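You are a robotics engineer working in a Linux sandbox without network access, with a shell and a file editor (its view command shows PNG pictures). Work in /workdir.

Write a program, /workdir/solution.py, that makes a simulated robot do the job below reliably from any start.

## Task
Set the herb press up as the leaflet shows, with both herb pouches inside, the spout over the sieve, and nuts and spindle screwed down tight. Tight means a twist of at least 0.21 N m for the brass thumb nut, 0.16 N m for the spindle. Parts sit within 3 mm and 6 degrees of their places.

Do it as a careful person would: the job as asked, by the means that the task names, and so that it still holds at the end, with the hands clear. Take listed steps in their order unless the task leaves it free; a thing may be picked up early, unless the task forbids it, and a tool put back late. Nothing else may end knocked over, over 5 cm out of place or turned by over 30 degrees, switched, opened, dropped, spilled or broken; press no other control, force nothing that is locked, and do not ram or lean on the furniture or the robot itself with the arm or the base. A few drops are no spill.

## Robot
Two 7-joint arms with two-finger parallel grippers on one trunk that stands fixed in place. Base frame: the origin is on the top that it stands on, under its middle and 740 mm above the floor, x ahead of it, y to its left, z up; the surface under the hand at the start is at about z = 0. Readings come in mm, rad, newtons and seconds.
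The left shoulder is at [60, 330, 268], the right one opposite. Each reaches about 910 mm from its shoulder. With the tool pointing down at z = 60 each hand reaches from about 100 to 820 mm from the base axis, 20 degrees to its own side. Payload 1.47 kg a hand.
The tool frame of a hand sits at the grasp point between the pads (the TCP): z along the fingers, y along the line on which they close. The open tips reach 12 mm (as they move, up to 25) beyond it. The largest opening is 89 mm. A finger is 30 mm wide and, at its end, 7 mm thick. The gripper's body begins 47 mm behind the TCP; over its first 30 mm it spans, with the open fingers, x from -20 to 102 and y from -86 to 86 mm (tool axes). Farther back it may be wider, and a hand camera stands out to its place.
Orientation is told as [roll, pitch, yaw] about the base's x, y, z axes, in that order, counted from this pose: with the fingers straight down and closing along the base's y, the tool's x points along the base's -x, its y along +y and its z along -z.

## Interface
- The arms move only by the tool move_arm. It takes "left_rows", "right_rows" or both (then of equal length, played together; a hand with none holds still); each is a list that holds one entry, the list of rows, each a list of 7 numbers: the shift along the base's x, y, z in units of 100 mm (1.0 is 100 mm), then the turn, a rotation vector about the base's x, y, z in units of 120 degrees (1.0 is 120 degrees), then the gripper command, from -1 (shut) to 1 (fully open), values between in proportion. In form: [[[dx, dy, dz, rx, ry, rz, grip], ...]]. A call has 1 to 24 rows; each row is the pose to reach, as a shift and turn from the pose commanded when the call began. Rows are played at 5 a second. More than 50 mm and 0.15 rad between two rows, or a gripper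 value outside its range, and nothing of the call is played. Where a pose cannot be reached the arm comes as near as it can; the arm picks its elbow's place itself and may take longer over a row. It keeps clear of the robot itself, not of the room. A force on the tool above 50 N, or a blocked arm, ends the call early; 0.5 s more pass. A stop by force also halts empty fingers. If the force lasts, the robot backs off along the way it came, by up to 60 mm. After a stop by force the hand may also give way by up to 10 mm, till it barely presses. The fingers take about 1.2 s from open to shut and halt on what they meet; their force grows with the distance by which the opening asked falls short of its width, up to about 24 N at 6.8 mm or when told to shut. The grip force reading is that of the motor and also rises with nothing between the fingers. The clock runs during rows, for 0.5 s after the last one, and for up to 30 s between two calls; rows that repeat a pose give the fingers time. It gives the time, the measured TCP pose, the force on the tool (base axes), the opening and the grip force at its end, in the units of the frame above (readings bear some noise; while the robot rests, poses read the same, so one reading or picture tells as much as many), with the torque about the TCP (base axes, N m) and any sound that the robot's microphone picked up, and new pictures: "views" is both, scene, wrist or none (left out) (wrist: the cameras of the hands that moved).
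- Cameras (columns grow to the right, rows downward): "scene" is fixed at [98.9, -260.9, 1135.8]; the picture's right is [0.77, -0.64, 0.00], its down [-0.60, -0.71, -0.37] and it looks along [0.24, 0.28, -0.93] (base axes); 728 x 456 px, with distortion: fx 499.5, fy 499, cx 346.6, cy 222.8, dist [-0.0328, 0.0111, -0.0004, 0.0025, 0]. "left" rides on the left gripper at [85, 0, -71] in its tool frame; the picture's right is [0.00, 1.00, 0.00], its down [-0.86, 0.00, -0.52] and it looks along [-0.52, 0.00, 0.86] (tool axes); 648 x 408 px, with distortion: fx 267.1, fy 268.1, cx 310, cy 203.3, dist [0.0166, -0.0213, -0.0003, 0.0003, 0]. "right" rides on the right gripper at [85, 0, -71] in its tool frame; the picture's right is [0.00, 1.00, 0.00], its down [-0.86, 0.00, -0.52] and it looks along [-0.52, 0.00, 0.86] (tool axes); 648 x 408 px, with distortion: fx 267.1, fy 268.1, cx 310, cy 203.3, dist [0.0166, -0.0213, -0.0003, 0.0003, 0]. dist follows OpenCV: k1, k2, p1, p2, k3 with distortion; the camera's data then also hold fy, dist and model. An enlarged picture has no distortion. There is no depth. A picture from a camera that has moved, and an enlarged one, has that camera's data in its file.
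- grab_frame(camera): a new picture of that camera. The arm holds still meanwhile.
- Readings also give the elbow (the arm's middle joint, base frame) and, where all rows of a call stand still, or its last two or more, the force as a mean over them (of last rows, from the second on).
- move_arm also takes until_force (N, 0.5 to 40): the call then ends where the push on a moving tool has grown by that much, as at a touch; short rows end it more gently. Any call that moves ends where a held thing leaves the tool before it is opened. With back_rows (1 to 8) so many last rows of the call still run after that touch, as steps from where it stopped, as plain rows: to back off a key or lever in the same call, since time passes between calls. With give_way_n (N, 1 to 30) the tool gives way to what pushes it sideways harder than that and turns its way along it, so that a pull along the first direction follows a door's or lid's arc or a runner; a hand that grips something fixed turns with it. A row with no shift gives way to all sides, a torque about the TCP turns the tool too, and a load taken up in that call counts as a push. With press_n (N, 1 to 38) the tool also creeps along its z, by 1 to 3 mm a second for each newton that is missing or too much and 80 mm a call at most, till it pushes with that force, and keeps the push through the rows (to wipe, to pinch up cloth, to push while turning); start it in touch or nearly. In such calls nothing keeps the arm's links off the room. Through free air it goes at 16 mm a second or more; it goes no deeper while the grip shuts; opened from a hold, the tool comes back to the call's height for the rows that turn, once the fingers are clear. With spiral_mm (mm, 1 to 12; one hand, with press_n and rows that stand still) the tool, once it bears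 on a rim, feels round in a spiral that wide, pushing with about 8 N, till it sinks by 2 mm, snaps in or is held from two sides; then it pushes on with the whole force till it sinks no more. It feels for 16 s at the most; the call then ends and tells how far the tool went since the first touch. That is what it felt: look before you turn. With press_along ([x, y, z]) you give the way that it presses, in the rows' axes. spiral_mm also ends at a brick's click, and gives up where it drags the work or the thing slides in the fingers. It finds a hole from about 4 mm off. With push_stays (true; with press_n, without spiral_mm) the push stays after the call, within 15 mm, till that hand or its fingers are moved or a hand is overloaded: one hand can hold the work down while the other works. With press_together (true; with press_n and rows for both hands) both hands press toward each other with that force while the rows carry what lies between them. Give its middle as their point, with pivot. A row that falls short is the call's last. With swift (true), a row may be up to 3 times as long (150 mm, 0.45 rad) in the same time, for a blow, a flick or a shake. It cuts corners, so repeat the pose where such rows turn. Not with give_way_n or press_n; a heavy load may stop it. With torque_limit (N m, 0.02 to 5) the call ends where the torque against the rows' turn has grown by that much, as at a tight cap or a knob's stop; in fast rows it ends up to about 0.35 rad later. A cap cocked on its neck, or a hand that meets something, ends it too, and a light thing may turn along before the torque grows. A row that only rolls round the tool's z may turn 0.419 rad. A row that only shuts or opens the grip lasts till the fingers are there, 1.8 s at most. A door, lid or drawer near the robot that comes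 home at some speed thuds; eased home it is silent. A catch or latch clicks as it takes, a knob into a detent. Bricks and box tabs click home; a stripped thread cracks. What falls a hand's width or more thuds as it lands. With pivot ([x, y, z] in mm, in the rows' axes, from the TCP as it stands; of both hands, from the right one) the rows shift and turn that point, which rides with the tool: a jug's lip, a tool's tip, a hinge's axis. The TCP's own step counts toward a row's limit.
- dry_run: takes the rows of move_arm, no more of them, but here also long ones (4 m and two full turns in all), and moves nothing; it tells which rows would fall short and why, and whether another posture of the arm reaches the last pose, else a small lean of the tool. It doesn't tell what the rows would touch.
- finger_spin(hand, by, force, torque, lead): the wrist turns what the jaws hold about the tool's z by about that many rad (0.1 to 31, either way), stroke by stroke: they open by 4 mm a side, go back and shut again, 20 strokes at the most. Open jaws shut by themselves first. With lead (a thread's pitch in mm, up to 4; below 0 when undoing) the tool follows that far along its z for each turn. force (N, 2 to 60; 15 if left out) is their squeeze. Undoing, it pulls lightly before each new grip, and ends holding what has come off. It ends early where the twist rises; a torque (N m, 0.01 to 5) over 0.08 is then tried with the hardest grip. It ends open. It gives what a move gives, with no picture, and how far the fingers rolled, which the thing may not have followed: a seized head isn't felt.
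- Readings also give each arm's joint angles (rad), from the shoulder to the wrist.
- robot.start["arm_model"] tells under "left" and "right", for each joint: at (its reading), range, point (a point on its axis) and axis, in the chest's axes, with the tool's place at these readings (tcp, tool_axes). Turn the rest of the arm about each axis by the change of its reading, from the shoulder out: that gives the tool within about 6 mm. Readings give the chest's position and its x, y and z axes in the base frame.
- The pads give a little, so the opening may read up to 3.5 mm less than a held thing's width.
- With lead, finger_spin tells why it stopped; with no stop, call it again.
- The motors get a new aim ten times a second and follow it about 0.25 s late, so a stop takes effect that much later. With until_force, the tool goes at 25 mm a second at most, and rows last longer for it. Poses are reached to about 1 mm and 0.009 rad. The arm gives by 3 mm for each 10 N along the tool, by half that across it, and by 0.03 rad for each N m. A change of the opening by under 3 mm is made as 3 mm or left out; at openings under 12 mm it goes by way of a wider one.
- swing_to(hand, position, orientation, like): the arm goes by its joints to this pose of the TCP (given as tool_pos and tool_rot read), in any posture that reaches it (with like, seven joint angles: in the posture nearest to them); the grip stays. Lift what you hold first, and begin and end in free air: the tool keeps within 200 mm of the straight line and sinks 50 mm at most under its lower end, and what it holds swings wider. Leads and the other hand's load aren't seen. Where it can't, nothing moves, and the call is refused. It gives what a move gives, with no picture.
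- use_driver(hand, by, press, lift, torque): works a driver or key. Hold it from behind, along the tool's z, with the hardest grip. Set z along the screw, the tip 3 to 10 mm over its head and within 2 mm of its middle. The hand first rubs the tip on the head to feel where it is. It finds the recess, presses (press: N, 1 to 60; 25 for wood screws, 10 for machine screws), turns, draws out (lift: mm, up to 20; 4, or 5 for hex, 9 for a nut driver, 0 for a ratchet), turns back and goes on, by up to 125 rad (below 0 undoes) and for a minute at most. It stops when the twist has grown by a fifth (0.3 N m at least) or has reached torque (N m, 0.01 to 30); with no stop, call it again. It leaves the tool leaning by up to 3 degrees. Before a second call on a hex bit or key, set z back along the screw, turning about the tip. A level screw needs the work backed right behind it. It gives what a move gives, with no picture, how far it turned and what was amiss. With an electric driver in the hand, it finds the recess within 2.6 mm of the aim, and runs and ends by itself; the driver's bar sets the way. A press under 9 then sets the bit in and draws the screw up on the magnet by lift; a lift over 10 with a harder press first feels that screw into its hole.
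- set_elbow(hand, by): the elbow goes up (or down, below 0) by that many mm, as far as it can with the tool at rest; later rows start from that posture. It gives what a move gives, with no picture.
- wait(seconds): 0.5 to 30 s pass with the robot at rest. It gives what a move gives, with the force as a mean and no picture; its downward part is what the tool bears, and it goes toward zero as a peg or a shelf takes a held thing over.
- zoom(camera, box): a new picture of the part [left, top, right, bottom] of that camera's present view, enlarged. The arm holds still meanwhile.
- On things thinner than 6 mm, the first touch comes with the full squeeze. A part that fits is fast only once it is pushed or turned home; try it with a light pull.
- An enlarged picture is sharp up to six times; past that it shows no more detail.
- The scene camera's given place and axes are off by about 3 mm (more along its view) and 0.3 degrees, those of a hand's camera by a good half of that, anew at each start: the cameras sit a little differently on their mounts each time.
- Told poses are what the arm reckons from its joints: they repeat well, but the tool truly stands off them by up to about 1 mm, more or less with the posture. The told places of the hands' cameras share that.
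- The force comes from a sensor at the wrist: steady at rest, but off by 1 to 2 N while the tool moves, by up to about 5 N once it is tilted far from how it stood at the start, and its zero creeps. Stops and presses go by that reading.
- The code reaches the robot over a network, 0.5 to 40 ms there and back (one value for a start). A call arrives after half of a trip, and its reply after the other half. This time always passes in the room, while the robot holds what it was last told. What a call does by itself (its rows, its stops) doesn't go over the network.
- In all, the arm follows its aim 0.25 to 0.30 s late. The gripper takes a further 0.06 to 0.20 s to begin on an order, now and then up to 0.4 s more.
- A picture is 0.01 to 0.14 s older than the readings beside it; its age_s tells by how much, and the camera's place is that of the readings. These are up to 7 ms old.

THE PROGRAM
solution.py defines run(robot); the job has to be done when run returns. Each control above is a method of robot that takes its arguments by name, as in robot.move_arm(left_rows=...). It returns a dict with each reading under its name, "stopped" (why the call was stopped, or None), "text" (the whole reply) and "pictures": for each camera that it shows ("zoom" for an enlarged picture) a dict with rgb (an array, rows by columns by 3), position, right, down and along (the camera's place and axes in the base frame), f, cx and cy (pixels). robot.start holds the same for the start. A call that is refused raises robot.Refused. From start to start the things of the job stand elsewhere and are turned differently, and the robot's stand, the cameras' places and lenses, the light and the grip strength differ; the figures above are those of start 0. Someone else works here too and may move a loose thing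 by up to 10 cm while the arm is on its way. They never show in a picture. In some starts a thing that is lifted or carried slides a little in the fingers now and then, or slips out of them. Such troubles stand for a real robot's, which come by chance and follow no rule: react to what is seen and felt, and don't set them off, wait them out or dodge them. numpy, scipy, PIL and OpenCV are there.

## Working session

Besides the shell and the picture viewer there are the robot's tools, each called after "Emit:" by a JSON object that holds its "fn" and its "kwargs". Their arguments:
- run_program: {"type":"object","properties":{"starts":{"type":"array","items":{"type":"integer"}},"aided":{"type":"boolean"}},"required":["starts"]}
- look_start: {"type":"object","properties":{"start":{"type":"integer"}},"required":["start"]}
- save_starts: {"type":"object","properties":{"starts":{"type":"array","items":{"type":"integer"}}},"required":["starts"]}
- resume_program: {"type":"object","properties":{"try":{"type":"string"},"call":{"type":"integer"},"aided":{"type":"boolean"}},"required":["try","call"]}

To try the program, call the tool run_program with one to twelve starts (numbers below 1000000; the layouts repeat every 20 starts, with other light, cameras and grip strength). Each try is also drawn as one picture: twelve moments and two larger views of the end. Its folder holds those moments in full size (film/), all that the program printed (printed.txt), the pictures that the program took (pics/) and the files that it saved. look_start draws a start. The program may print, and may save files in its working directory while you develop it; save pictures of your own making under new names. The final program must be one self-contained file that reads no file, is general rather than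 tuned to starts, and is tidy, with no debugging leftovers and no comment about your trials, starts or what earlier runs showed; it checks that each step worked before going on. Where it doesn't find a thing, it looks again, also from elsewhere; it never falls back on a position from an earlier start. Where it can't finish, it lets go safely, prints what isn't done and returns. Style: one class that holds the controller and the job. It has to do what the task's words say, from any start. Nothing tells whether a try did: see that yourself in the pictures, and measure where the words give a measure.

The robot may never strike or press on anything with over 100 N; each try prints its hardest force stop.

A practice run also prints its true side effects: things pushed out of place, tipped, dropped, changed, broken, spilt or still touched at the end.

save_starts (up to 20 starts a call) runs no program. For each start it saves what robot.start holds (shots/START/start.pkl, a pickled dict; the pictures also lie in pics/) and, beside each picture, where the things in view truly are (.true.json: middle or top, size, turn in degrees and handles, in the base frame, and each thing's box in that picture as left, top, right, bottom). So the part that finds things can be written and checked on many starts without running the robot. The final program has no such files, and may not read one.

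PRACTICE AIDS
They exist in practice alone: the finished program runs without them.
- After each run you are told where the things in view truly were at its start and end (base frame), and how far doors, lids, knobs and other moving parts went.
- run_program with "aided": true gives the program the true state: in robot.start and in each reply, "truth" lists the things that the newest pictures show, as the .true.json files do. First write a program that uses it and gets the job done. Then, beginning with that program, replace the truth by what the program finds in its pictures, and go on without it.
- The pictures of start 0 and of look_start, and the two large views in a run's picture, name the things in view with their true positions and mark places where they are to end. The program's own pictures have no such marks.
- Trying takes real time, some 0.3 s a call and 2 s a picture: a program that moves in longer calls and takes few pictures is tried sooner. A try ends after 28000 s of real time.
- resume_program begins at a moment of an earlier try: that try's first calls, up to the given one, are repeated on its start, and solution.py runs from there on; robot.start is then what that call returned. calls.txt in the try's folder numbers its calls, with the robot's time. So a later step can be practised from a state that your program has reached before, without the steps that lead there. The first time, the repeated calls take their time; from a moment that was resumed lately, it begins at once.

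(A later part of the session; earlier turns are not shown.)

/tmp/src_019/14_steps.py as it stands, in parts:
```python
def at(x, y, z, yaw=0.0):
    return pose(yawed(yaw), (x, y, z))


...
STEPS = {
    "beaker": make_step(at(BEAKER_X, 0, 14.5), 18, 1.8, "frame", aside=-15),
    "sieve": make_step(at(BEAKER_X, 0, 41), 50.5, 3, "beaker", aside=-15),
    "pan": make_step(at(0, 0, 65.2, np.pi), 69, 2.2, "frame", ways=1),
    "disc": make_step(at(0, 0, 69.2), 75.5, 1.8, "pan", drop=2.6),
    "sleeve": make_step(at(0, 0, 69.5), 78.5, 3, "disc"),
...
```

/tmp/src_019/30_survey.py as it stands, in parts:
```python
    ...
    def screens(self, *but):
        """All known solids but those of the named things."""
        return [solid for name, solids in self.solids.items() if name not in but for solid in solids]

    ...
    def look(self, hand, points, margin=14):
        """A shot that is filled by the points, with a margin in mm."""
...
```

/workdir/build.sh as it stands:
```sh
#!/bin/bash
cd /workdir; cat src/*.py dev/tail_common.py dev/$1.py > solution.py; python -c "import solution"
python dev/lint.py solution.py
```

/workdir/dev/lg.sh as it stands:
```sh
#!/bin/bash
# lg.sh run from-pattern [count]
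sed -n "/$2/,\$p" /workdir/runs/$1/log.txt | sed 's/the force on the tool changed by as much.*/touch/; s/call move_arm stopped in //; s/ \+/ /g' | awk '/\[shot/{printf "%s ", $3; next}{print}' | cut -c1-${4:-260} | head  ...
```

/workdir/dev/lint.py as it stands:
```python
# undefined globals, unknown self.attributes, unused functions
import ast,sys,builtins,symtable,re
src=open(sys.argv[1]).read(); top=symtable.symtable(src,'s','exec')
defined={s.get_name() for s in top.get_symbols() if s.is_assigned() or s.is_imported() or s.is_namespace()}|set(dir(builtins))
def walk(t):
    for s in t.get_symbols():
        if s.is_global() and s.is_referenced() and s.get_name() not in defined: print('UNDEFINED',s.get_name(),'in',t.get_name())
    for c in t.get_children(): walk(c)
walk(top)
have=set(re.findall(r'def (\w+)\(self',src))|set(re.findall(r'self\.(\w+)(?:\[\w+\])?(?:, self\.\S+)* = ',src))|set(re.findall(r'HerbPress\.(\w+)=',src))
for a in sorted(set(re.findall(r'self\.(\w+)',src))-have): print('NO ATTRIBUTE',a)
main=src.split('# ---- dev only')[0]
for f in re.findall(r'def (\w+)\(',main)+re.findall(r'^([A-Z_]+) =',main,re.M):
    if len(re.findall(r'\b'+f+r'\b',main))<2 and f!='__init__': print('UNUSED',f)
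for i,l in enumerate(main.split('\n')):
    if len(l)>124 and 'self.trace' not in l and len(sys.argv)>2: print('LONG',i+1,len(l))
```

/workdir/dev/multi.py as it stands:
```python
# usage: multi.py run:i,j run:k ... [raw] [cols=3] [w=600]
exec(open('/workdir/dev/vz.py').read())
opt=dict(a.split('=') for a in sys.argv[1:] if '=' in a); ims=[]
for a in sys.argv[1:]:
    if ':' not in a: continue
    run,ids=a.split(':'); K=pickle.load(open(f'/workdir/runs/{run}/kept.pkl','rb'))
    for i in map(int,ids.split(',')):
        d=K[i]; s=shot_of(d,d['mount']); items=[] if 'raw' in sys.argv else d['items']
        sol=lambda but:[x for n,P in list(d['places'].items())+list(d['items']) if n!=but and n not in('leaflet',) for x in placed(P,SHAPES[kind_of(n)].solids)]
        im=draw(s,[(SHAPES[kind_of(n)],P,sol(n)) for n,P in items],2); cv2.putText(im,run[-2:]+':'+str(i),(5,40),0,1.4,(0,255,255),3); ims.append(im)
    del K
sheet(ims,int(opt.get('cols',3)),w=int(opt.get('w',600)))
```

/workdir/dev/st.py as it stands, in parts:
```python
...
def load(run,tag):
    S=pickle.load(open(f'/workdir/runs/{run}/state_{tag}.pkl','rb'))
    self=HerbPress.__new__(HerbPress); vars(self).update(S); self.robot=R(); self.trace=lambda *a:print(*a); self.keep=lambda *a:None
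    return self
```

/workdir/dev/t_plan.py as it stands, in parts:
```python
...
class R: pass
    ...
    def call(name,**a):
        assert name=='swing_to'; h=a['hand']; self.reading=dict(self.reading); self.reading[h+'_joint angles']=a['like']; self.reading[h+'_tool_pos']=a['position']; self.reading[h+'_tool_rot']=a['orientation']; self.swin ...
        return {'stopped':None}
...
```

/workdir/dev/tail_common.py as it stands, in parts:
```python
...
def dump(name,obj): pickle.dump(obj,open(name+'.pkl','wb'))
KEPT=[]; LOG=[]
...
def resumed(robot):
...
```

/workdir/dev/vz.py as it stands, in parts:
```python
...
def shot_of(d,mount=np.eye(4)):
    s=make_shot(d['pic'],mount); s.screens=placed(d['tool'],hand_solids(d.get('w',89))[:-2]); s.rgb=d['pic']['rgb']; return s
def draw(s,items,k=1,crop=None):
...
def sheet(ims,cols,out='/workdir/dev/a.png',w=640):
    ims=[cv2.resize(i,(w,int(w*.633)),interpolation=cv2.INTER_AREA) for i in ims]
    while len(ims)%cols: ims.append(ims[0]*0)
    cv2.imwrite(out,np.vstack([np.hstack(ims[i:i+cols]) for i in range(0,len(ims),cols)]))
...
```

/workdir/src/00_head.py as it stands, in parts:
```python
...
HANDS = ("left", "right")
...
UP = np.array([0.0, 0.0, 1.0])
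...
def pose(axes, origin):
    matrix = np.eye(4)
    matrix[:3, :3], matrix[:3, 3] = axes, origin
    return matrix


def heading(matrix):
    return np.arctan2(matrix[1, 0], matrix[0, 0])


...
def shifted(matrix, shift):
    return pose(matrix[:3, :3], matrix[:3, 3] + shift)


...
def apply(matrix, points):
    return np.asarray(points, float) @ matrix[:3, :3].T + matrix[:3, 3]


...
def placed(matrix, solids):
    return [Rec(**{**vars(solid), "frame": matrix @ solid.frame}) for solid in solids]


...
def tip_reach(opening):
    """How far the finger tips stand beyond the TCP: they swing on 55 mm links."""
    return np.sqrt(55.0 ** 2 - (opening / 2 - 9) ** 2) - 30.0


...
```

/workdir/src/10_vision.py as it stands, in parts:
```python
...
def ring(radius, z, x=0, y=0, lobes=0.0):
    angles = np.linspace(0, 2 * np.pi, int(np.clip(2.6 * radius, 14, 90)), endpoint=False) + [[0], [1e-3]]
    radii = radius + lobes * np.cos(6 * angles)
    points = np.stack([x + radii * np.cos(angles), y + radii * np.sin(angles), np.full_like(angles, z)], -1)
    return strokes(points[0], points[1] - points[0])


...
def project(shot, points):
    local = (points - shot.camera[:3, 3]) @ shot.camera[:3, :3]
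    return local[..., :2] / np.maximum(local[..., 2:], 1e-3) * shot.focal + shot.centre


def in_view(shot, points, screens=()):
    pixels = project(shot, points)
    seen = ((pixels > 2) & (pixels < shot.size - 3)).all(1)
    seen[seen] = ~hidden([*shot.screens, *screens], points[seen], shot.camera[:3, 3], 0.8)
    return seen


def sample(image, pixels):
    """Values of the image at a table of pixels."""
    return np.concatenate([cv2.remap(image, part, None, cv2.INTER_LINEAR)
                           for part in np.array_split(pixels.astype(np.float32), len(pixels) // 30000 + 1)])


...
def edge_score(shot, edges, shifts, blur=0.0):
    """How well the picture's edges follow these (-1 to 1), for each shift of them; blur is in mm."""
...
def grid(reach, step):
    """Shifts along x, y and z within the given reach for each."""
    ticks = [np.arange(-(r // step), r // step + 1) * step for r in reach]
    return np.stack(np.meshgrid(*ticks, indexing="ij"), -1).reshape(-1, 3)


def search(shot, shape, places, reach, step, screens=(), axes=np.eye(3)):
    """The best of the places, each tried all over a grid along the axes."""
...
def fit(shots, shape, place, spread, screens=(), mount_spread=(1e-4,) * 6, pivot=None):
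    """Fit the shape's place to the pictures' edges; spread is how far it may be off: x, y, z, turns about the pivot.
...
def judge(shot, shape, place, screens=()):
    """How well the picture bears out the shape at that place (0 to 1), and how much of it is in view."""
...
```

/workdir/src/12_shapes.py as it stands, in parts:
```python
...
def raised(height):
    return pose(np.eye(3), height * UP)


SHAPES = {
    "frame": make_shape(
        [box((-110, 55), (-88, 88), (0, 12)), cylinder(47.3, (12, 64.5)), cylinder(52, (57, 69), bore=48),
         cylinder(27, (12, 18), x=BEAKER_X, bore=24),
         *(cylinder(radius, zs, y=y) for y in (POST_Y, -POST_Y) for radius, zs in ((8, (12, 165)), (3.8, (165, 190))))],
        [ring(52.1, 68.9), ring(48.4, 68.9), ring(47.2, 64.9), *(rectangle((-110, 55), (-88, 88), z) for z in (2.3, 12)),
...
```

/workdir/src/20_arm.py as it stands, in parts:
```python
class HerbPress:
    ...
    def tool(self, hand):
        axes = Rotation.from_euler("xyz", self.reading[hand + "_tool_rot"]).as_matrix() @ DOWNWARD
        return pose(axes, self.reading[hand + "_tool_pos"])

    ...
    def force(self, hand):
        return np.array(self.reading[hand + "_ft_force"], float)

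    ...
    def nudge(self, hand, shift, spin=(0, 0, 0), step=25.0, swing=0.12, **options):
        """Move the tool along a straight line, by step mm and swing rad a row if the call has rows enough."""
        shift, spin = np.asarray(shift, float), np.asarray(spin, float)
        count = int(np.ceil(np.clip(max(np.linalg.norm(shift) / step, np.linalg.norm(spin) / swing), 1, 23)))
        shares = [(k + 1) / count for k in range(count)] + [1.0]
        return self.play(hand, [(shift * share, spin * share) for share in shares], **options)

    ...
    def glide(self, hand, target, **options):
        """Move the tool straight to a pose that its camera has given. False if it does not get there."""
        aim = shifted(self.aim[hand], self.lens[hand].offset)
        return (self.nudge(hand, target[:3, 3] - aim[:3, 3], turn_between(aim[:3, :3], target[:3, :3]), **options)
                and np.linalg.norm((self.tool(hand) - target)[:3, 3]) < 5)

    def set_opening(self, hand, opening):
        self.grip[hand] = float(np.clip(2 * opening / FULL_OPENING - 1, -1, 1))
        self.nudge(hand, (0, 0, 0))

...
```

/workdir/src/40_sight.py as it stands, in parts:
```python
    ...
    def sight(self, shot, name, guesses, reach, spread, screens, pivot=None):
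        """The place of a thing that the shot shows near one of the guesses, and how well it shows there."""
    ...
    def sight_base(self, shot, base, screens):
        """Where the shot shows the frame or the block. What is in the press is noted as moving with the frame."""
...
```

View /workdir/dev/a.png

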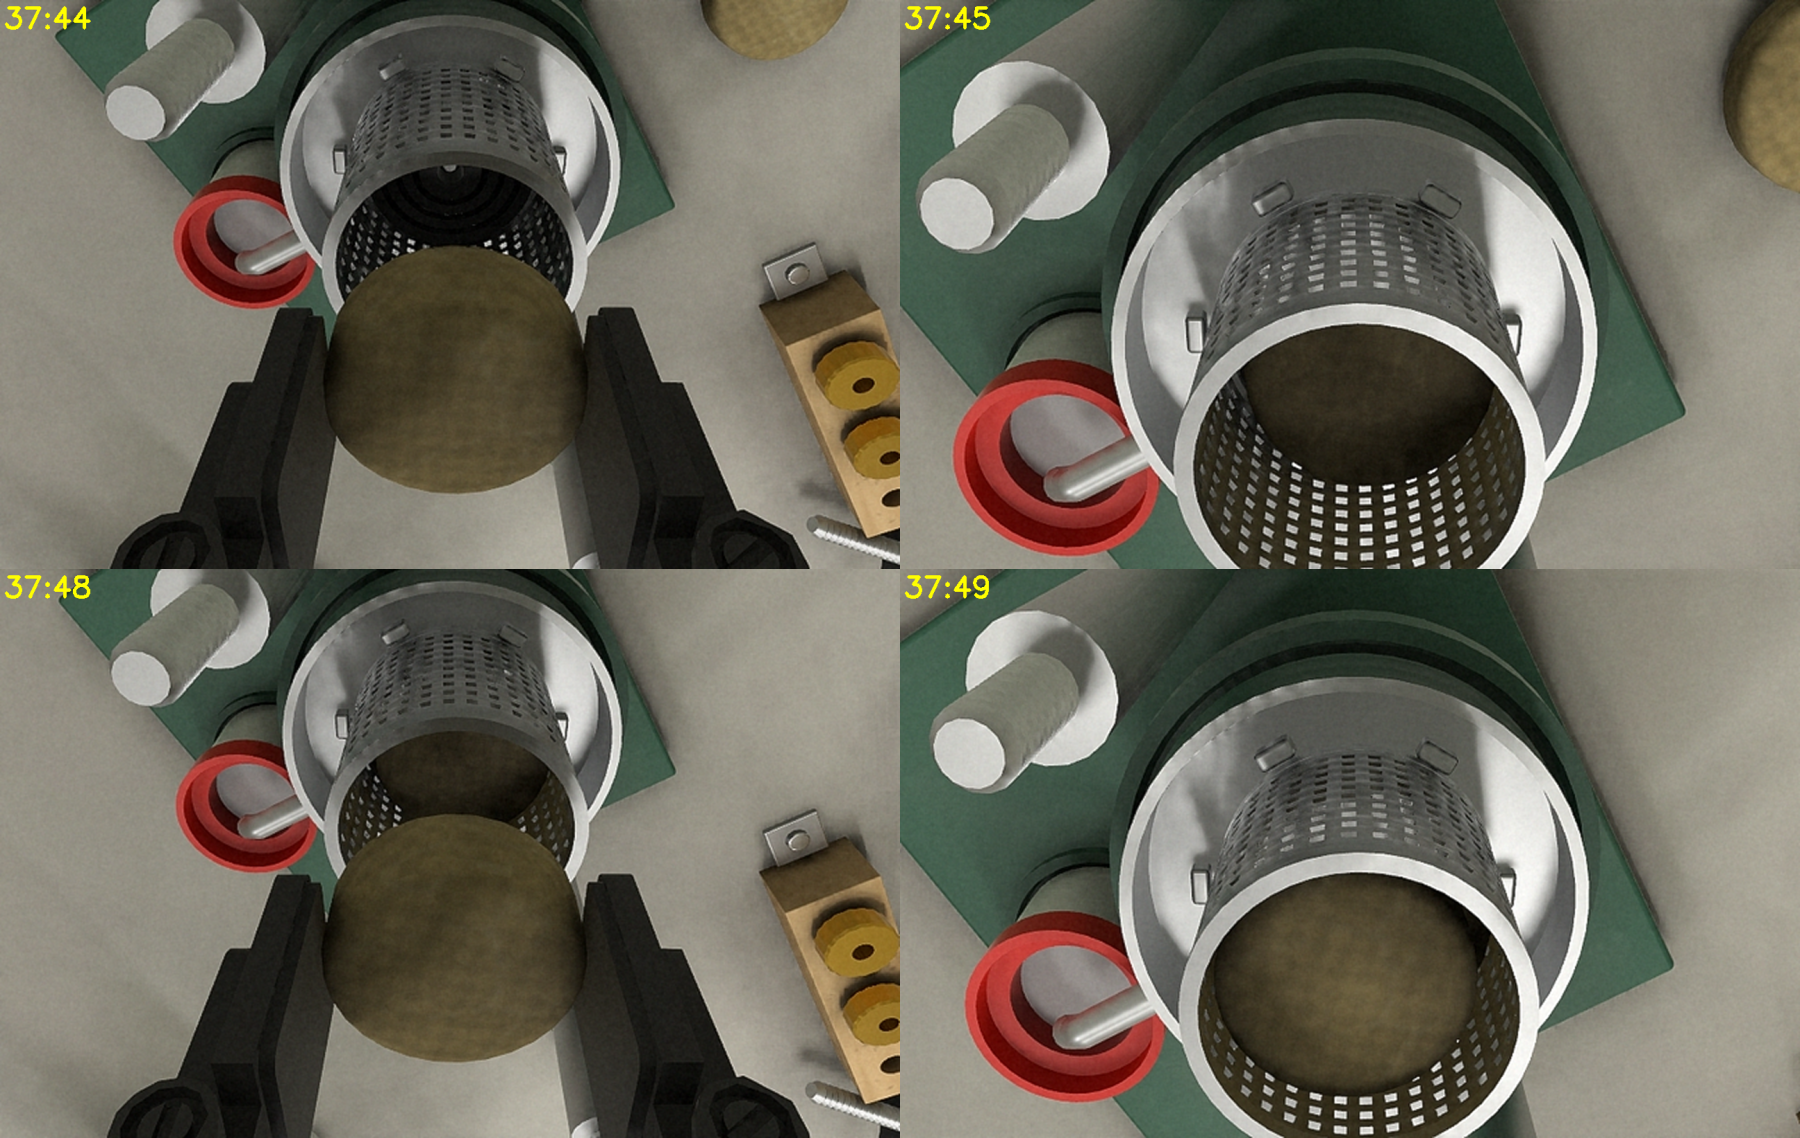

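```bash
cd /workdir && cat > dev/po_set.py <<'E'
exec(open('/workdir/dev/vz.py').read())
E19={0:[(-2,-1),(2,-1)],10:[(0,0),(2,0)],16:[(-1,-1),(2,0)],17:[(0,1),None],2:[(0,1),(0,-2)],5:[(-1,-3),(-2,-1)],7:[(0,3),(-2,2)],8:[(-1,-3),None],9:[(-1,2),(2,-1)],11:[(-1,0),(-3,1)],13:[(-1,2),(-2,1)]}
E20={1:[(1,-1),(1,1)],23:[(-1,2),(1,1)],26:[(1,-1),(-1,2)],32:[(1,1),(1,1)],34:[(1,-1),(1,-2)],35:[(-1,-1),(-1,-2)],38:[(-1,0),(-2,0)],39:[(-1,2),None],30:[(-3,0),(0,1)],36:[(-3,-1),(-3,-1)],37:[(2,-1),(-3,-1)]}
out=[]
for r,END in (('019',E19),('020',E20)):
  for n in END:
    K=pickle.load(open(f'/workdir/runs/{r}_start{n}/kept.pkl','rb'))
    for k in (1,2):
        i=max(i for i,d in enumerate(K) if d['held'] and d['held']['name']==f'pouch {k}'); e=END[n][k-1]
        if e: out.append(dict(K[i+1],e=np.array(e),k=k,run=f'{r}_{n}'))
    del K
pickle.dump(out,open('/workdir/dev/po.pkl','wb'))
E
python dev/po_set.py; cat > dev/an34.py <<'E'
exec(open('/workdir/dev/vz.py').read())
D=pickle.load(open('/workdir/dev/po.pkl','rb')); S=SHAPES['pouch']; A=[];B=[];ims=[]
for d in D:
    s=shot_of(d,d['mount']); F=dict(d['items'])['frame']; P=d['places']; mv=at(*F[:2,3],F[2,3],heading(F))@np.linalg.inv(P['frame'])
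    scr=placed(mv@P['sleeve'],SHAPES['sleeve'].solids); seat=F@STEPS[f"pouch {d['k']}"].seat
    a=fit([s],S,search(s,S,[seat],(3.5,3.5,0),.5,scr),(1,1,.2,.001,.001,1e-4),scr)
    rim=apply(seat,ring(22.3,18)[0]); rim=rim[in_view(s,rim,scr)]; out=(rim-apply(seat,18*UP))/22.3
    gx,gy=(cv2.Sobel(s.image,cv2.CV_32F,*o,scale=1/8) for o in((1,0),(0,1))); E=np.sqrt((gx*gx+gy*gy).sum(2)); E=(E/.05).clip(0,1)
    sh=grid((3.6,3.6,0),.3); sh=sh[np.linalg.norm(sh,axis=1)<4]
    sc=sum(w*sample(E,project(s,rim+r*out+sh[:,None])).mean(1) for r,w in((-1.6,-1),(-1.1,-1),(-.6,-1),(0.1,1),(.6,1),(1.1,1)))
    b=sh[sc.argmax()][:2]; ea=(a-seat)[:2,3]
    T=d['tool'][:2,:2]; A.append([d['k'],*(ea-d['e'])@T]); B.append([d['k'],*(b-d['e'])@T])
    print(d['run'],d['k'],d['e'],ea.round(1),round(judge(s,S,a,scr)[0],2),b.round(1))
    if d['k']==1 and len(ims)<12: s.rgb=(255*(s.rgb/255.)**0.55).astype(np.uint8); ims.append(draw(s,[(S,a,scr),(S,shifted(seat,[*b,0]),scr),(SHAPES['sleeve'],mv@P['sleeve'])][:2],3,crop=True))
for M in (A,B):
    M=np.array(M)
    for k in (1,2): print(k,M[M[:,0]==k,1:].mean(0),M[M[:,0]==k,1:].std(0),np.abs(M[M[:,0]==k,1:]).max(0))
sheet(ims,4,w=470)
E
python dev/an34.py
```

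```text
019_0 1 [-2 -1] [-3.  -0.4] 0.69 [-3.3  0.3]
019_0 2 [ 2 -1] [ 1.7 -0.5] 0.65 [-0.6  1.5]
019_10 1 [0 0] [0.2 1.1] 0.67 [0.9 1.2]
019_10 2 [2 0] [2.  0.1] 0.71 [2.1 2.4]
019_16 1 [-1 -1] [-0.8 -0.4] 0.67 [-1.8  0.6]
019_16 2 [2 0] [ 2.1 -0.5] 0.72 [2.1 1.5]
019_17 1 [0 1] [-2.6 -1.8] 0.54 [-1.2  1.2]
019_2 1 [0 1] [1.  2.6] 0.58 [0.9 0.3]
019_2 2 [ 0 -2] [ 0.4 -3.3] 0.7 [1.2 1.2]
019_5 1 [-1 -3] [-1.1 -2.8] 0.73 [-1.8 -2.4]
019_5 2 [-2 -1] [-2.9 -0.9] 0.69 [-0.6  2.4]
019_7 1 [0 3] [0.4 2.9] 0.78 [0.6 2.1]
019_7 2 [-2  2] [-2.7  1. ] 0.72 [-2.7 -0.9]
019_8 1 [-1 -3] [-0.2 -3.2] 0.76 [-0.6 -2.1]
019_9 1 [-1  2] [0.1 1.2] 0.66 [-0.9  0.6]
019_9 2 [ 2 -1] [ 1.6 -1.4] 0.65 [ 3.3 -1.8]
019_11 1 [-1  0] [-0.5  0. ] 0.66 [-1.5  0.9]
019_11 2 [-3  1] [-2.1  1.7] 0.71 [-0.9  2.1]
019_13 1 [-1  2] [-1.1  0.8] 0.66 [-1.2  0.3]
019_13 2 [-2  1] [-1.2 -0.6] 0.69 [0.6 1.2]
020_1 1 [ 1 -1] [ 1.3 -2.2] 0.7 [ 1.2 -1.5]
020_1 2 [1 1] [1.1 0.8] 0.59 [ 1.5 -1.8]
020_23 1 [-1  2] [-1.1  1.3] 0.75 [-2.1  0.6]
020_23 2 [1 1] [1.2 0. ] 0.64 [ 0.  -0.9]
020_26 1 [ 1 -1] [ 1.2 -1.2] 0.61 [1.8 0.6]
020_26 2 [-1  2] [-1.2  2.1] 0.58 [-1.5  3.6]
020_32 1 [1 1] [2.1 1.5] 0.67 [1.8 0. ]
020_32 2 [1 1] [1.2 0.5] 0.74 [ 0.6 -1.2]
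020_34 1 [ 1 -1] [ 1.4 -0.1] 0.69 [1.8 0.3]
020_34 2 [ 1 -2] [ 1.1 -2.1] 0.64 [1.5 0.6]
020_35 1 [-1 -1] [-1.3  2.1] 0.59 [-0.3 -1.2]
020_35 2 [-1 -2] [-0.3 -2.6] 0.66 [1.2 1.8]
020_38 1 [-1  0] [-0.6 -0.1] 0.66 [-0.9  0.3]
020_38 2 [-2  0] [-2.3 -0.5] 0.77 [-3.3 -2.1]
020_39 1 [-1  2] [-1.4  2.9] 0.64 [-2.1  1.8]
020_30 1 [-3  0] [-3.5  0.1] 0.76 [-3.  -0.9]
020_30 2 [0 1] [-0.2 -0.1] 0.78 [-1.5 -1.8]
020_36 1 [-3 -1] [-1.1 -0.8] 0.57 [ 1.8 -0.6]
020_36 2 [-3 -1] [-2.9 -0.6] 0.67 [-1.2  1.8]
020_37 1 [ 2 -1] [ 2.7 -1.2] 0.69 [ 2.7 -0.9]
020_37 2 [-3 -1] [-1.9  0.8] 0.62 [-1.2  1.5]
1 [-0.16 -0.04] [1.17 0.82] [3.26 2.09]
2 [ 0.63 -0.03] [0.63 0.38] [2.07 0.75]
1 [0.95 0.17] [0.6  1.15] [1.79 4.65]
2 [ 1.69 -0.11] [1.66 1.56] [3.34 3.81]
```

View /workdir/dev/a.png

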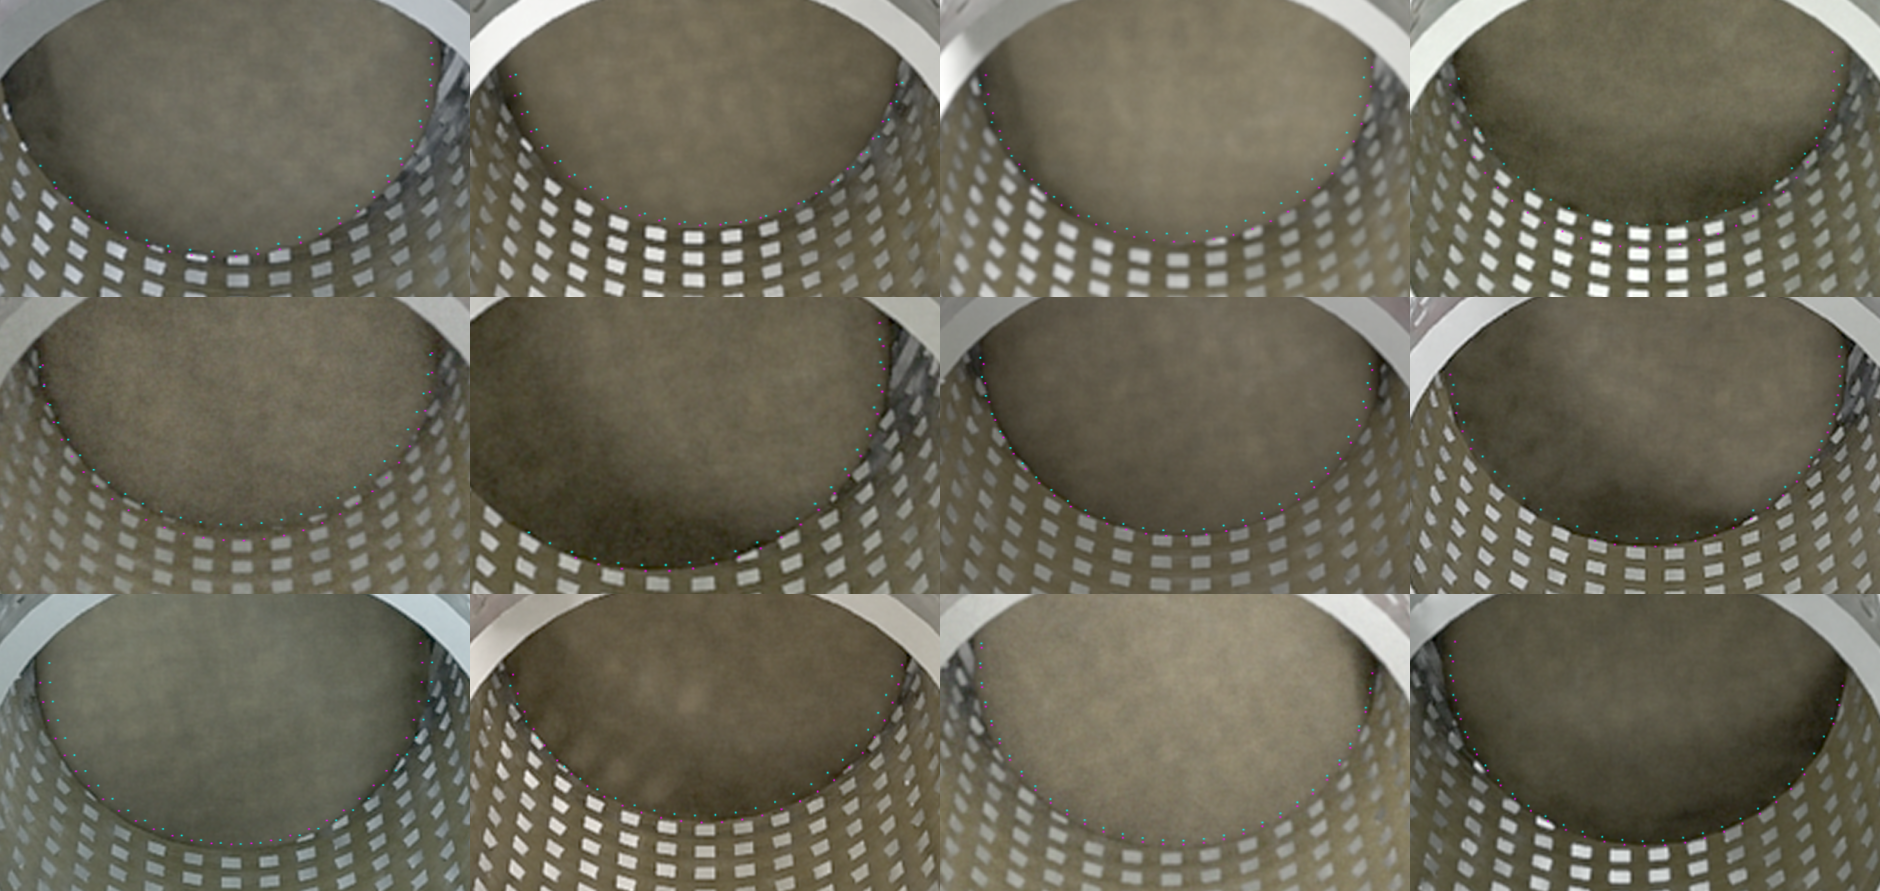

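```bash
cd /workdir && grep -n "STEP pouch 2\|STEP plunger" runs/020_start37/log.txt runs/020_start36/log.txt; python - <<'E'
import pickle
for r in ('020_start37','020_start36'):
  for s in ('pouch 2','plunger'):
    t=pickle.load(open(f'/workdir/runs/{r}/state_{s}.pkl','rb'))['reading']['t']; print(r,s,t)
    print([l.strip()[:80] for l in open(f'/workdir/runs/{r}/calls.txt') if f' {t:.1f}' in l[:30] or f'{t:.0f}.' in l[:24]])
E
head -5 runs/020_start37/calls.txt | cut -c1-150
```

```text
runs/020_start37/log.txt:167:335 STEP pouch 2
runs/020_start37/log.txt:184:361 STEP plunger
runs/020_start36/log.txt:151:302 STEP pouch 2
runs/020_start36/log.txt:168:332 STEP plunger
020_start37 pouch 2 334.6
['226 334.6 s move_arm', '227 334.6 s zoom']
020_start37 plunger 360.7
['246 360.7 s move_arm', '247 360.7 s zoom']
020_start36 pouch 2 302.4
['191 302.4 s move_arm', '192 302.4 s zoom']
020_start36 plunger 332.3
['213 332.3 s move_arm', '214 332.3 s zoom']
1 1.3 s swing_to
2 1.3 s zoom
3 1.4 s zoom
4 3.5 s swing_to
5 4.7 s swing_to
```

```bash
cd /workdir && cat > dev/t_pouch.py <<'E'
def run(robot):
    self=resumed(robot); name=self.in_press[-1]; F=self.places['frame']
    hand=min(HANDS,key=lambda h:np.linalg.norm((self.tool(h)-F)[:2,3])); seat=F@STEPS[name].seat; top=apply(seat,20*UP)
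    def tr(): return [(t['name'][-6:],t['centre']) for t in self.call('grab_frame',camera=hand).get('truth',[]) if 'pouch' in t['name'] or 'sleeve' in t['name']]
    axes=self.tool(hand)[:3,:3]
    def view(back,z=240):
        self.glide(hand,shifted(self.tool(hand),(z-self.tool(hand)[2,3])*UP))
        self.glide(hand,pose(axes,top*[1,1,0]+z*UP-back*axes[:,0]))
        shot=self.look(hand,np.vstack([apply(seat,SHAPES['pouch'].bounds),apply(F,ring(50,65)[0])]),8)
        e=raised(self.sight_base(shot,'frame',[])[2,3]); s=e@self.places['frame']@STEPS[name].seat
        P,sc=self.sight(shot,name,[s],3.5,(1,1,.2,.001,.001,.1),self.screens(name)); off=(P-s)[:3,3]*[1,1,0]
        print('view',back,off,round(sc,2),len(KEPT)-1); return off
    print(tr())
    for back in (0,35,85): view(back)
    off=view(60)
    self.set_opening(hand,0); tip=tip_reach(0)
    over=pose(axes,top+off/2+(tip+5)*UP)
    self.glide(hand,shifted(over,(240-over[2,3])*UP)); print(self.glide(hand,over,until_force=3),self.tool(hand)[:3,3],self.force(hand))
    print(self.nudge(hand,-9*UP,step=1,until_force=2),self.tool(hand)[:3,3]-over[:3,3],self.force(hand))
    print(self.nudge(hand,-off,step=0.6,press_n=2),self.tool(hand)[:3,3]-over[:3,3],self.force(hand))
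    self.nudge(hand,60*UP); self.set_opening(hand,57)
    view(60); view(0); print(tr()); dump('kept',KEPT)
E
./build.sh t_pouch
```

```text
NO ATTRIBUTE probe
```

Emit:
{"fn": "resume_program", "kwargs": {"try": "020_start37", "call": 227, "aided": true}}

```text
start 37: the program ran to its end; ended at 364 s after 27 calls; force stops 0; side effects: none; picture: runs/021_start37/film.png
truly, at the start (base frame, mm): white beaker middle [377.0, 293.0, 18.0], turned 54.0 degrees; red sieve middle [117.0, 209.0, 11.0], turned 119.0 degrees; drip pan middle [354.0, 120.0, 12.0], turned -25.0 degrees; drain disc middle [510.0, 158.0, 5.0], turned -36.0 degrees; perforated sleeve middle [476.0, 48.0, 31.0], turned 67.0 degrees; herb pouch middle [461.0, -135.0, 10.0], turned -41.0 degrees; herb pouch middle [182.0, -32.0, 10.0], turned -30.0 degrees; white plunger middle [177.0, -414.0, 18.0], turned 22.0 degrees; green crossbar middle [315.0, -382.0, 8.0], turned 96.0 degrees; brass thumb nut middle [436.0, -295.0, 38.0], turned 90.0 degrees; brass thumb nut middle [436.0, -345.0, 38.0], turned 81.0 degrees; spindle middle [420.0, -446.0, 23.0], turned 36.0 degrees; press frame middle [319.0, -110.0, 95.0], turned -90.0 degrees; press leaflet middle [593.0, -417.0, 133.0], turned -89.0 degrees
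truly, at the end (base frame, mm): white beaker middle [267.0, -110.0, 33.0], turned -68.0 degrees; red sieve middle [267.0, -109.0, 52.0], turned 40.0 degrees; drip pan middle [330.0, -110.0, 78.0], turned -91.0 degrees; drain disc middle [346.0, -111.0, 75.0], turned -15.0 degrees; perforated sleeve middle [346.0, -110.0, 101.0], turned 46.0 degrees; herb pouch middle [461.0, -135.0, 10.0], turned -41.0 degrees; herb pouch middle [346.0, -111.0, 89.0], turned 5.0 degrees; white plunger middle [177.0, -414.0, 18.0], turned 22.0 degrees; green crossbar middle [315.0, -382.0, 8.0], turned 96.0 degrees; brass thumb nut middle [436.0, -295.0, 38.0], turned 90.0 degrees; brass thumb nut middle [436.0, -345.0, 38.0], turned 81.0 degrees; spindle middle [420.0, -446.0, 23.0], turned 36.0 degrees; press frame middle [319.0, -110.0, 95.0], turned -90.0 degrees; press leaflet middle [593.0, -417.0, 133.0], turned -89.0 degrees
resumed /workdir/runs/020_start37/state_pouch 2.pkl
[('sleeve', [346.0, -110.0, 101.0]), (' pouch', [461.0, -135.0, 10.0]), (' pouch', [348.0, -111.0, 89.0])]
view 0 [ 3.07 -1.11  0.  ] 0.63 0
view 35 [ 1.1 -2.   0. ] 0.57 1
view 85 [ 1.48 -1.37 -0.  ] 0.6 2
view 60 [ 1.78 -0.63  0.  ] 0.6 3
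True [ 346.6 -110.5  128.1] [-0.3 -0.2  0.1]
False [ 0.54  0.33 -4.56] [-0.6 -0.3  0.8]
True [-1.36  1.03 -4.66] [ 0.3 -0.8  2.6]
view 60 [ 0.63 -0.13 -0.  ] 0.65 4
view 0 [ 0.65 -0.91 -0.  ] 0.69 5
[('sleeve', [346.0, -110.0, 101.0]), (' pouch', [461.0, -135.0, 10.0]), (' pouch', [346.0, -111.0, 89.0])]
```

```bash
cd /workdir && python dev/multi.py 021_start37:0,1,2,3,4,5 cols=3 w=630
```

```text
(no output)
```

View /workdir/dev/a.png

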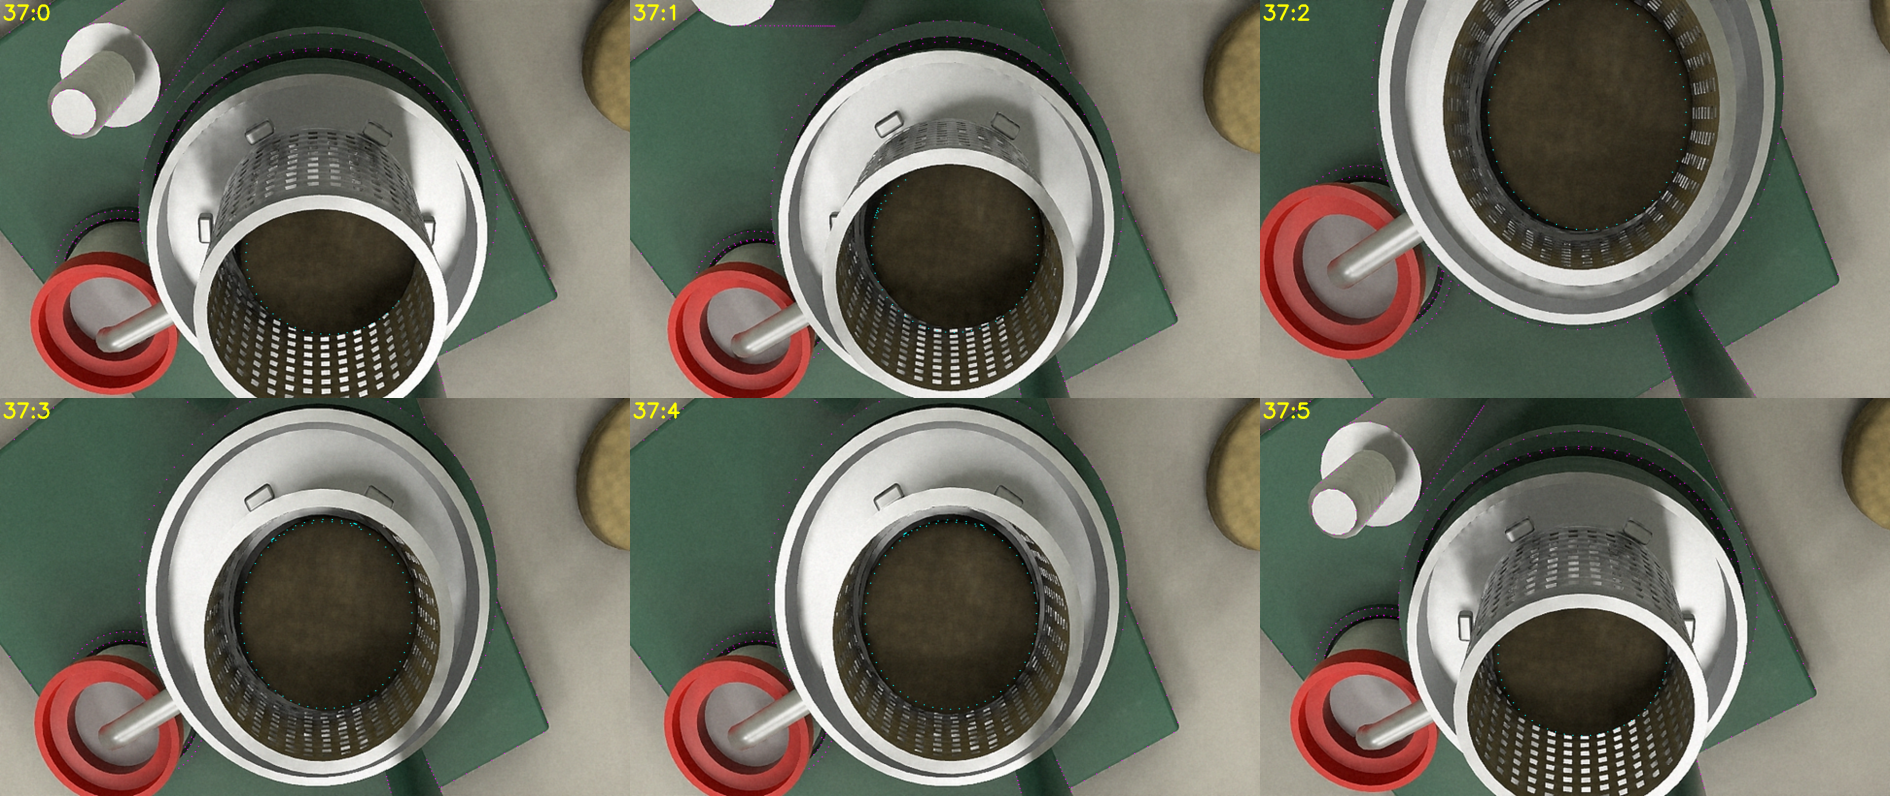

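```bash
cd /workdir && cat > dev/an35.py <<'E'
exec(open('/workdir/dev/vz.py').read())
D=pickle.load(open('/workdir/dev/po.pkl','rb')); S=SHAPES['pouch']; res={}
sh=grid((4,4,0),.3); sh=sh[np.linalg.norm(sh,axis=1)<4]
for d in D:
    s=shot_of(d,d['mount']); F=dict(d['items'])['frame']; P=d['places']; mv=at(*F[:2,3],F[2,3],heading(F))@np.linalg.inv(P['frame'])
    scr=placed(mv@P['sleeve'],SHAPES['sleeve'].solids); seat=F@STEPS[f"pouch {d['k']}"].seat; T=d['tool'][:2,:2]
    for R in (22.3,22.8):
      rim=apply(seat,ring(R,18)); ok=in_view(s,rim[0],scr); E=edge_score(s,rim[:,ok],sh,0.2)
      for r in (0.8,1.5,2.2):
        inner=apply(seat,ring(R-r,18)[0]); inner=inner[in_view(s,inner,scr)]; I=sample(s.areas[1],project(s,inner+sh[:,None])).mean(1)
        for w in (0,1,2,4): res.setdefault((R,r,w),[]).append([d['k'],*(sh[(E-w*I).argmax()][:2]-d['e'])@T])
for key,M in res.items():
    M=np.array(M); print(key,*[f"{M[M[:,0]==k,1:].mean(0)} {M[M[:,0]==k,1:].std(0)} {np.linalg.norm(M[M[:,0]==k,1:],axis=1).max():.1f} |" for k in (1,2)])
E
python dev/an35.py
```

```text
(22.3, 0.8, 0) [-0.12 -0.05] [1.06 1.2 ] 4.2 | [ 0.48 -0.07] [0.44 0.34] 1.5 |
(22.3, 0.8, 1) [ 0.45 -0.01] [0.68 0.62] 1.7 | [1.03 0.03] [0.57 0.32] 2.0 |
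(22.3, 0.8, 2) [0.66 0.01] [0.73 0.67] 1.7 | [1.27 0.01] [0.64 0.34] 2.4 |
(22.3, 0.8, 4) [ 1.18 -0.02] [0.85 0.66] 3.0 | [1.72 0.04] [0.44 0.39] 2.9 |
(22.3, 1.5, 0) [-0.12 -0.05] [1.06 1.2 ] 4.2 | [ 0.48 -0.07] [0.44 0.34] 1.5 |
(22.3, 1.5, 1) [0.38 0.  ] [0.64 0.62] 1.7 | [0.9  0.05] [0.56 0.31] 2.0 |
(22.3, 1.5, 2) [ 0.44 -0.03] [0.65 0.67] 1.7 | [0.94 0.05] [0.58 0.3 ] 2.0 |
(22.3, 1.5, 4) [ 0.77 -0.01] [1.18 0.75] 5.5 | [1.09 0.04] [0.53 0.3 ] 2.0 |
(22.3, 2.2, 0) [-0.12 -0.05] [1.06 1.2 ] 4.2 | [ 0.48 -0.07] [0.44 0.34] 1.5 |
(22.3, 2.2, 1) [ 0.24 -0.01] [0.62 0.7 ] 1.8 | [0.59 0.01] [0.52 0.33] 1.8 |
(22.3, 2.2, 2) [ 0.28 -0.06] [0.65 0.73] 1.8 | [ 0.65 -0.01] [0.57 0.33] 1.8 |
(22.3, 2.2, 4) [ 0.26 -0.02] [0.65 0.73] 2.1 | [ 0.73 -0.  ] [0.55 0.33] 1.8 |
(22.8, 0.8, 0) [0.09 0.12] [1.11 1.2 ] 4.6 | [1.14 0.1 ] [0.77 0.45] 2.2 |
(22.8, 0.8, 1) [ 0.99 -0.07] [0.7  0.63] 2.3 | [1.58 0.08] [0.51 0.42] 2.5 |
(22.8, 0.8, 2) [ 1.51 -0.03] [0.98 0.64] 3.8 | [2.   0.14] [0.52 0.65] 3.2 |
(22.8, 0.8, 4) [2.72 0.02] [1.04 0.65] 4.9 | [2.48 0.23] [0.86 0.64] 4.8 |
(22.8, 1.5, 0) [0.09 0.12] [1.11 1.2 ] 4.6 | [1.14 0.1 ] [0.77 0.45] 2.2 |
(22.8, 1.5, 1) [ 0.82 -0.09] [0.65 0.51] 2.0 | [1.45 0.12] [0.45 0.42] 2.3 |
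(22.8, 1.5, 2) [ 0.94 -0.08] [0.68 0.51] 2.2 | [1.5  0.11] [0.46 0.43] 2.4 |
(22.8, 1.5, 4) [ 1.41 -0.04] [1.03 0.56] 3.9 | [1.75 0.14] [0.46 0.47] 2.9 |
(22.8, 2.2, 0) [0.09 0.12] [1.11 1.2 ] 4.6 | [1.14 0.1 ] [0.77 0.45] 2.2 |
(22.8, 2.2, 1) [ 0.65 -0.17] [0.64 0.56] 1.9 | [1.35 0.05] [0.38 0.35] 2.2 |
(22.8, 2.2, 2) [ 0.74 -0.2 ] [0.62 0.53] 1.9 | [1.35 0.06] [0.38 0.35] 2.2 |
(22.8, 2.2, 4) [ 0.82 -0.18] [0.85 0.61] 3.6 | [1.43 0.06] [0.41 0.35] 2.3 |
```

```bash
cd /workdir && dev/lg.sh 020_start30 "STEP crossbar" 60 170; grep -n "leaflet" runs/020_start30/log.txt; python dev/multi.py 020_start30:38,39,40 cols=3 w=630
```

```text
583 STEP crossbar
583 take crossbar left 14 35 None [ 0.41 0.42 0.9 2.08 -0.16 1.49 -2.81] [ 0.29 0.25 0. 2.2 1.06 0.78 -2.1 ]
73 592 seen [142.02 20.96 -0.56] [ 0.2 -0.86 -0.49] 0.0 0.84
74 597 seen [141.61 20.44 -0.55] [-0.41 -0.53 0.01] 0.0 0.83
599 grip 28.1 27.7 [-0.8 0.5 -0.7]
600 lifted 28.1 27.9 [-0.8 0.7 -2.5]
613 row 9 (left hand): the held thing left the tool; the commanded pose is now the measured one
615 ERROR crossbar the left arm was stopped on its way
620 let go 10.7 [ 0.2 1.9 -0.8]
75 630 found crossbar [519.97 65.62 7.9 ] 0 0.87
76 630 found crossbar [519.97 65.62 7.9 ] 0 0.87
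630 take crossbar right 45 48 frame [ 0.71 0.58 0. 1.59 -0. 0.97 -0.85] [ 0.77 -0.04 0. 2.04 -0. 1.13 -0.81]
77 634 seen [519.63 65.38 -0.28] [-0.35 -0.24 -0.18] 0.001 0.89
78 639 seen [519.44 65.29 -0.41] [-0.19 -0.09 -0.13] 0.001 0.85
641 grip 28.1 27.7 [-0.2 -0.1 0.3]
642 lifted 28.1 28.5 [-0.1 -0.3 -2. ]
79 646 load [-0.29 0.02 -0.11] [ 0.15 0.25 -0.11] 0.84
646 frame [0.64 0.7 0.17] 0.78
649 row 24 (right hand): touch
654 down [0. 0. 0.] [-0.06 -0.18 -0.86] [ 0. -0.3 -1.9] 28.1
657 let go 38.9 [ 0. -0.3 -0.2]
80 657 frame [-0.21 -0.04 -0.07] 0.78
657 seated crossbar [ 0.53 0.99 -0.1 ] [0.69 0.03 0.08] 0.87
657 STEP nut 1
657 take nut 1 right 22 17 frame [ 0.67 -0.1 -0.45 2.52 -0.06 0.71 -1.48] [ 0.72 -0.3 0. 2.31 -0. 1.14 -2.42]
81 661 seen [ 436.4 -244.51 29.85] [ 0.57 0.95 -0.13] 0.0 0.69
82 665 seen [ 436.62 -244.59 29.24] [ 0.22 -0.08 -0.61] 0.0 0.74
667 grip 29.6 27.7 [ 0. -0.3 0.2]
668 lifted 29.6 28.1 [-0.1 -0.3 -0.9]
83 674 load [-0.36 0.17 0.39] [-0.09 1.05 0. ] 0.83
674 frame [-0.57 -0.52 0.04] 0.77
676 row 8 (right hand): touch
679 down [0. 0. 0.] [-0.28 0.24 -1.09] [-0.2 -0.3 0. ] 28.9
684 turned [346.71 -77.74 186.96] 0.103 [-0.7 -0.8 3. ] [0.03, 0.0, 0.04]
689 turned [345.81 -78.17 186.26] 2.574 [-3. -2.9 4.6] [0.04, 0.0, 0.04]
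689 row 4 (right hand): touch
690 pulled True [345.82 -78.15 186.26] [-0.8 -0.9 -0.3]
693 let go 39.2 [ 0. -0.2 -0.2]
84 693 frame [ 0.5 -0.59 -0.22] 0.84
693 seated nut 1 [-0.27 0.22 5.59] [-0.14 0.17 -0. ] 0.62
85 700 frame [-0.61 -0.03 0.15] 0.72
700 seated nut 1 [0.2 0.43 5.52] [-0.12 0.19 0. ] 0.62
710 shut 29.2 [-0.4 0. -0.4] [-0.09, -0.14, 0.02]
714 stroke 4.8 18.9 [345.9 -77.2 215. ] 2.793 [-3.1 -0.3 0. ] [-0.06, -0.17, 0.02]
722 shut 28.9 [-1.2 0.5 -0.2] [-0.08, -0.08, 0.0]
726 stroke 5.22 13.7 [345.8 -77. 213.6] 2.777 [-3.6 0.4 0. ] [-0.11, -0.12, 0.03]
734 shut 28.9 [-1.8 0.8 -0.1] [-0.1, -0.12, 0.0]
738 stroke 5.24 8.5 [345.9 -77.1 212.7] 2.787 [-3.8 -0.6 0.3] [-0.08, -0.1, 0.03]
746 shut 28.9 [-1.2 -1.8 -0.2] [-0.12, 0.02, 0.02]
751 stroke 5.24 3.2 [346.3 -77.3 211.8] 2.768 [-2. -1.8 -0.3] [-0.15, -0.04, 0.03]
758 shut 28.9 [-1.8 1.4 -0.3] [-0.13, -0.04, 0.01]
762 stroke 3.22 0.0 [346.2 -77.7 211.1] 0.745 [-2.1 -1.9 -0.5] [-0.09, -0.07, 0.03]
763 call finger_spin the twist at the wrist rose to the torque asked for
810 spun [345.9 -76.7 207.7] [0.0, 0.004, 1.8] 44.0 ['fingers rolled: 8.639', 'strokes: 6', 'stopped: the twist at the wrist rose to the torque asked for']
815 probe [(29.2, 0.03), 0.3, 0.33] [-0.7 0.1 -0.2]
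86 818 frame [ 0.3 0.41 -0.19] 0.82
818 seated nut 1 [-0.04 -0.1 -0.32] [ 0.07 -0.08 -0. ] 0.63
818 STEP nut 2
818 take nut 2 left 30 17 frame [ 0.64 0.77 0.45 1.34 -0.35 1.1 0.09] [ 0.76 -0.26 0. 2.27 0. 1.13 2.51]
87 822 seen [ 436.33 -195.23 29.86] [ 0.51 0.52 -0.13] 0.0 0.69
10:6 found leaflet [ 483.12 -245.57   -0.31] 0.92
```

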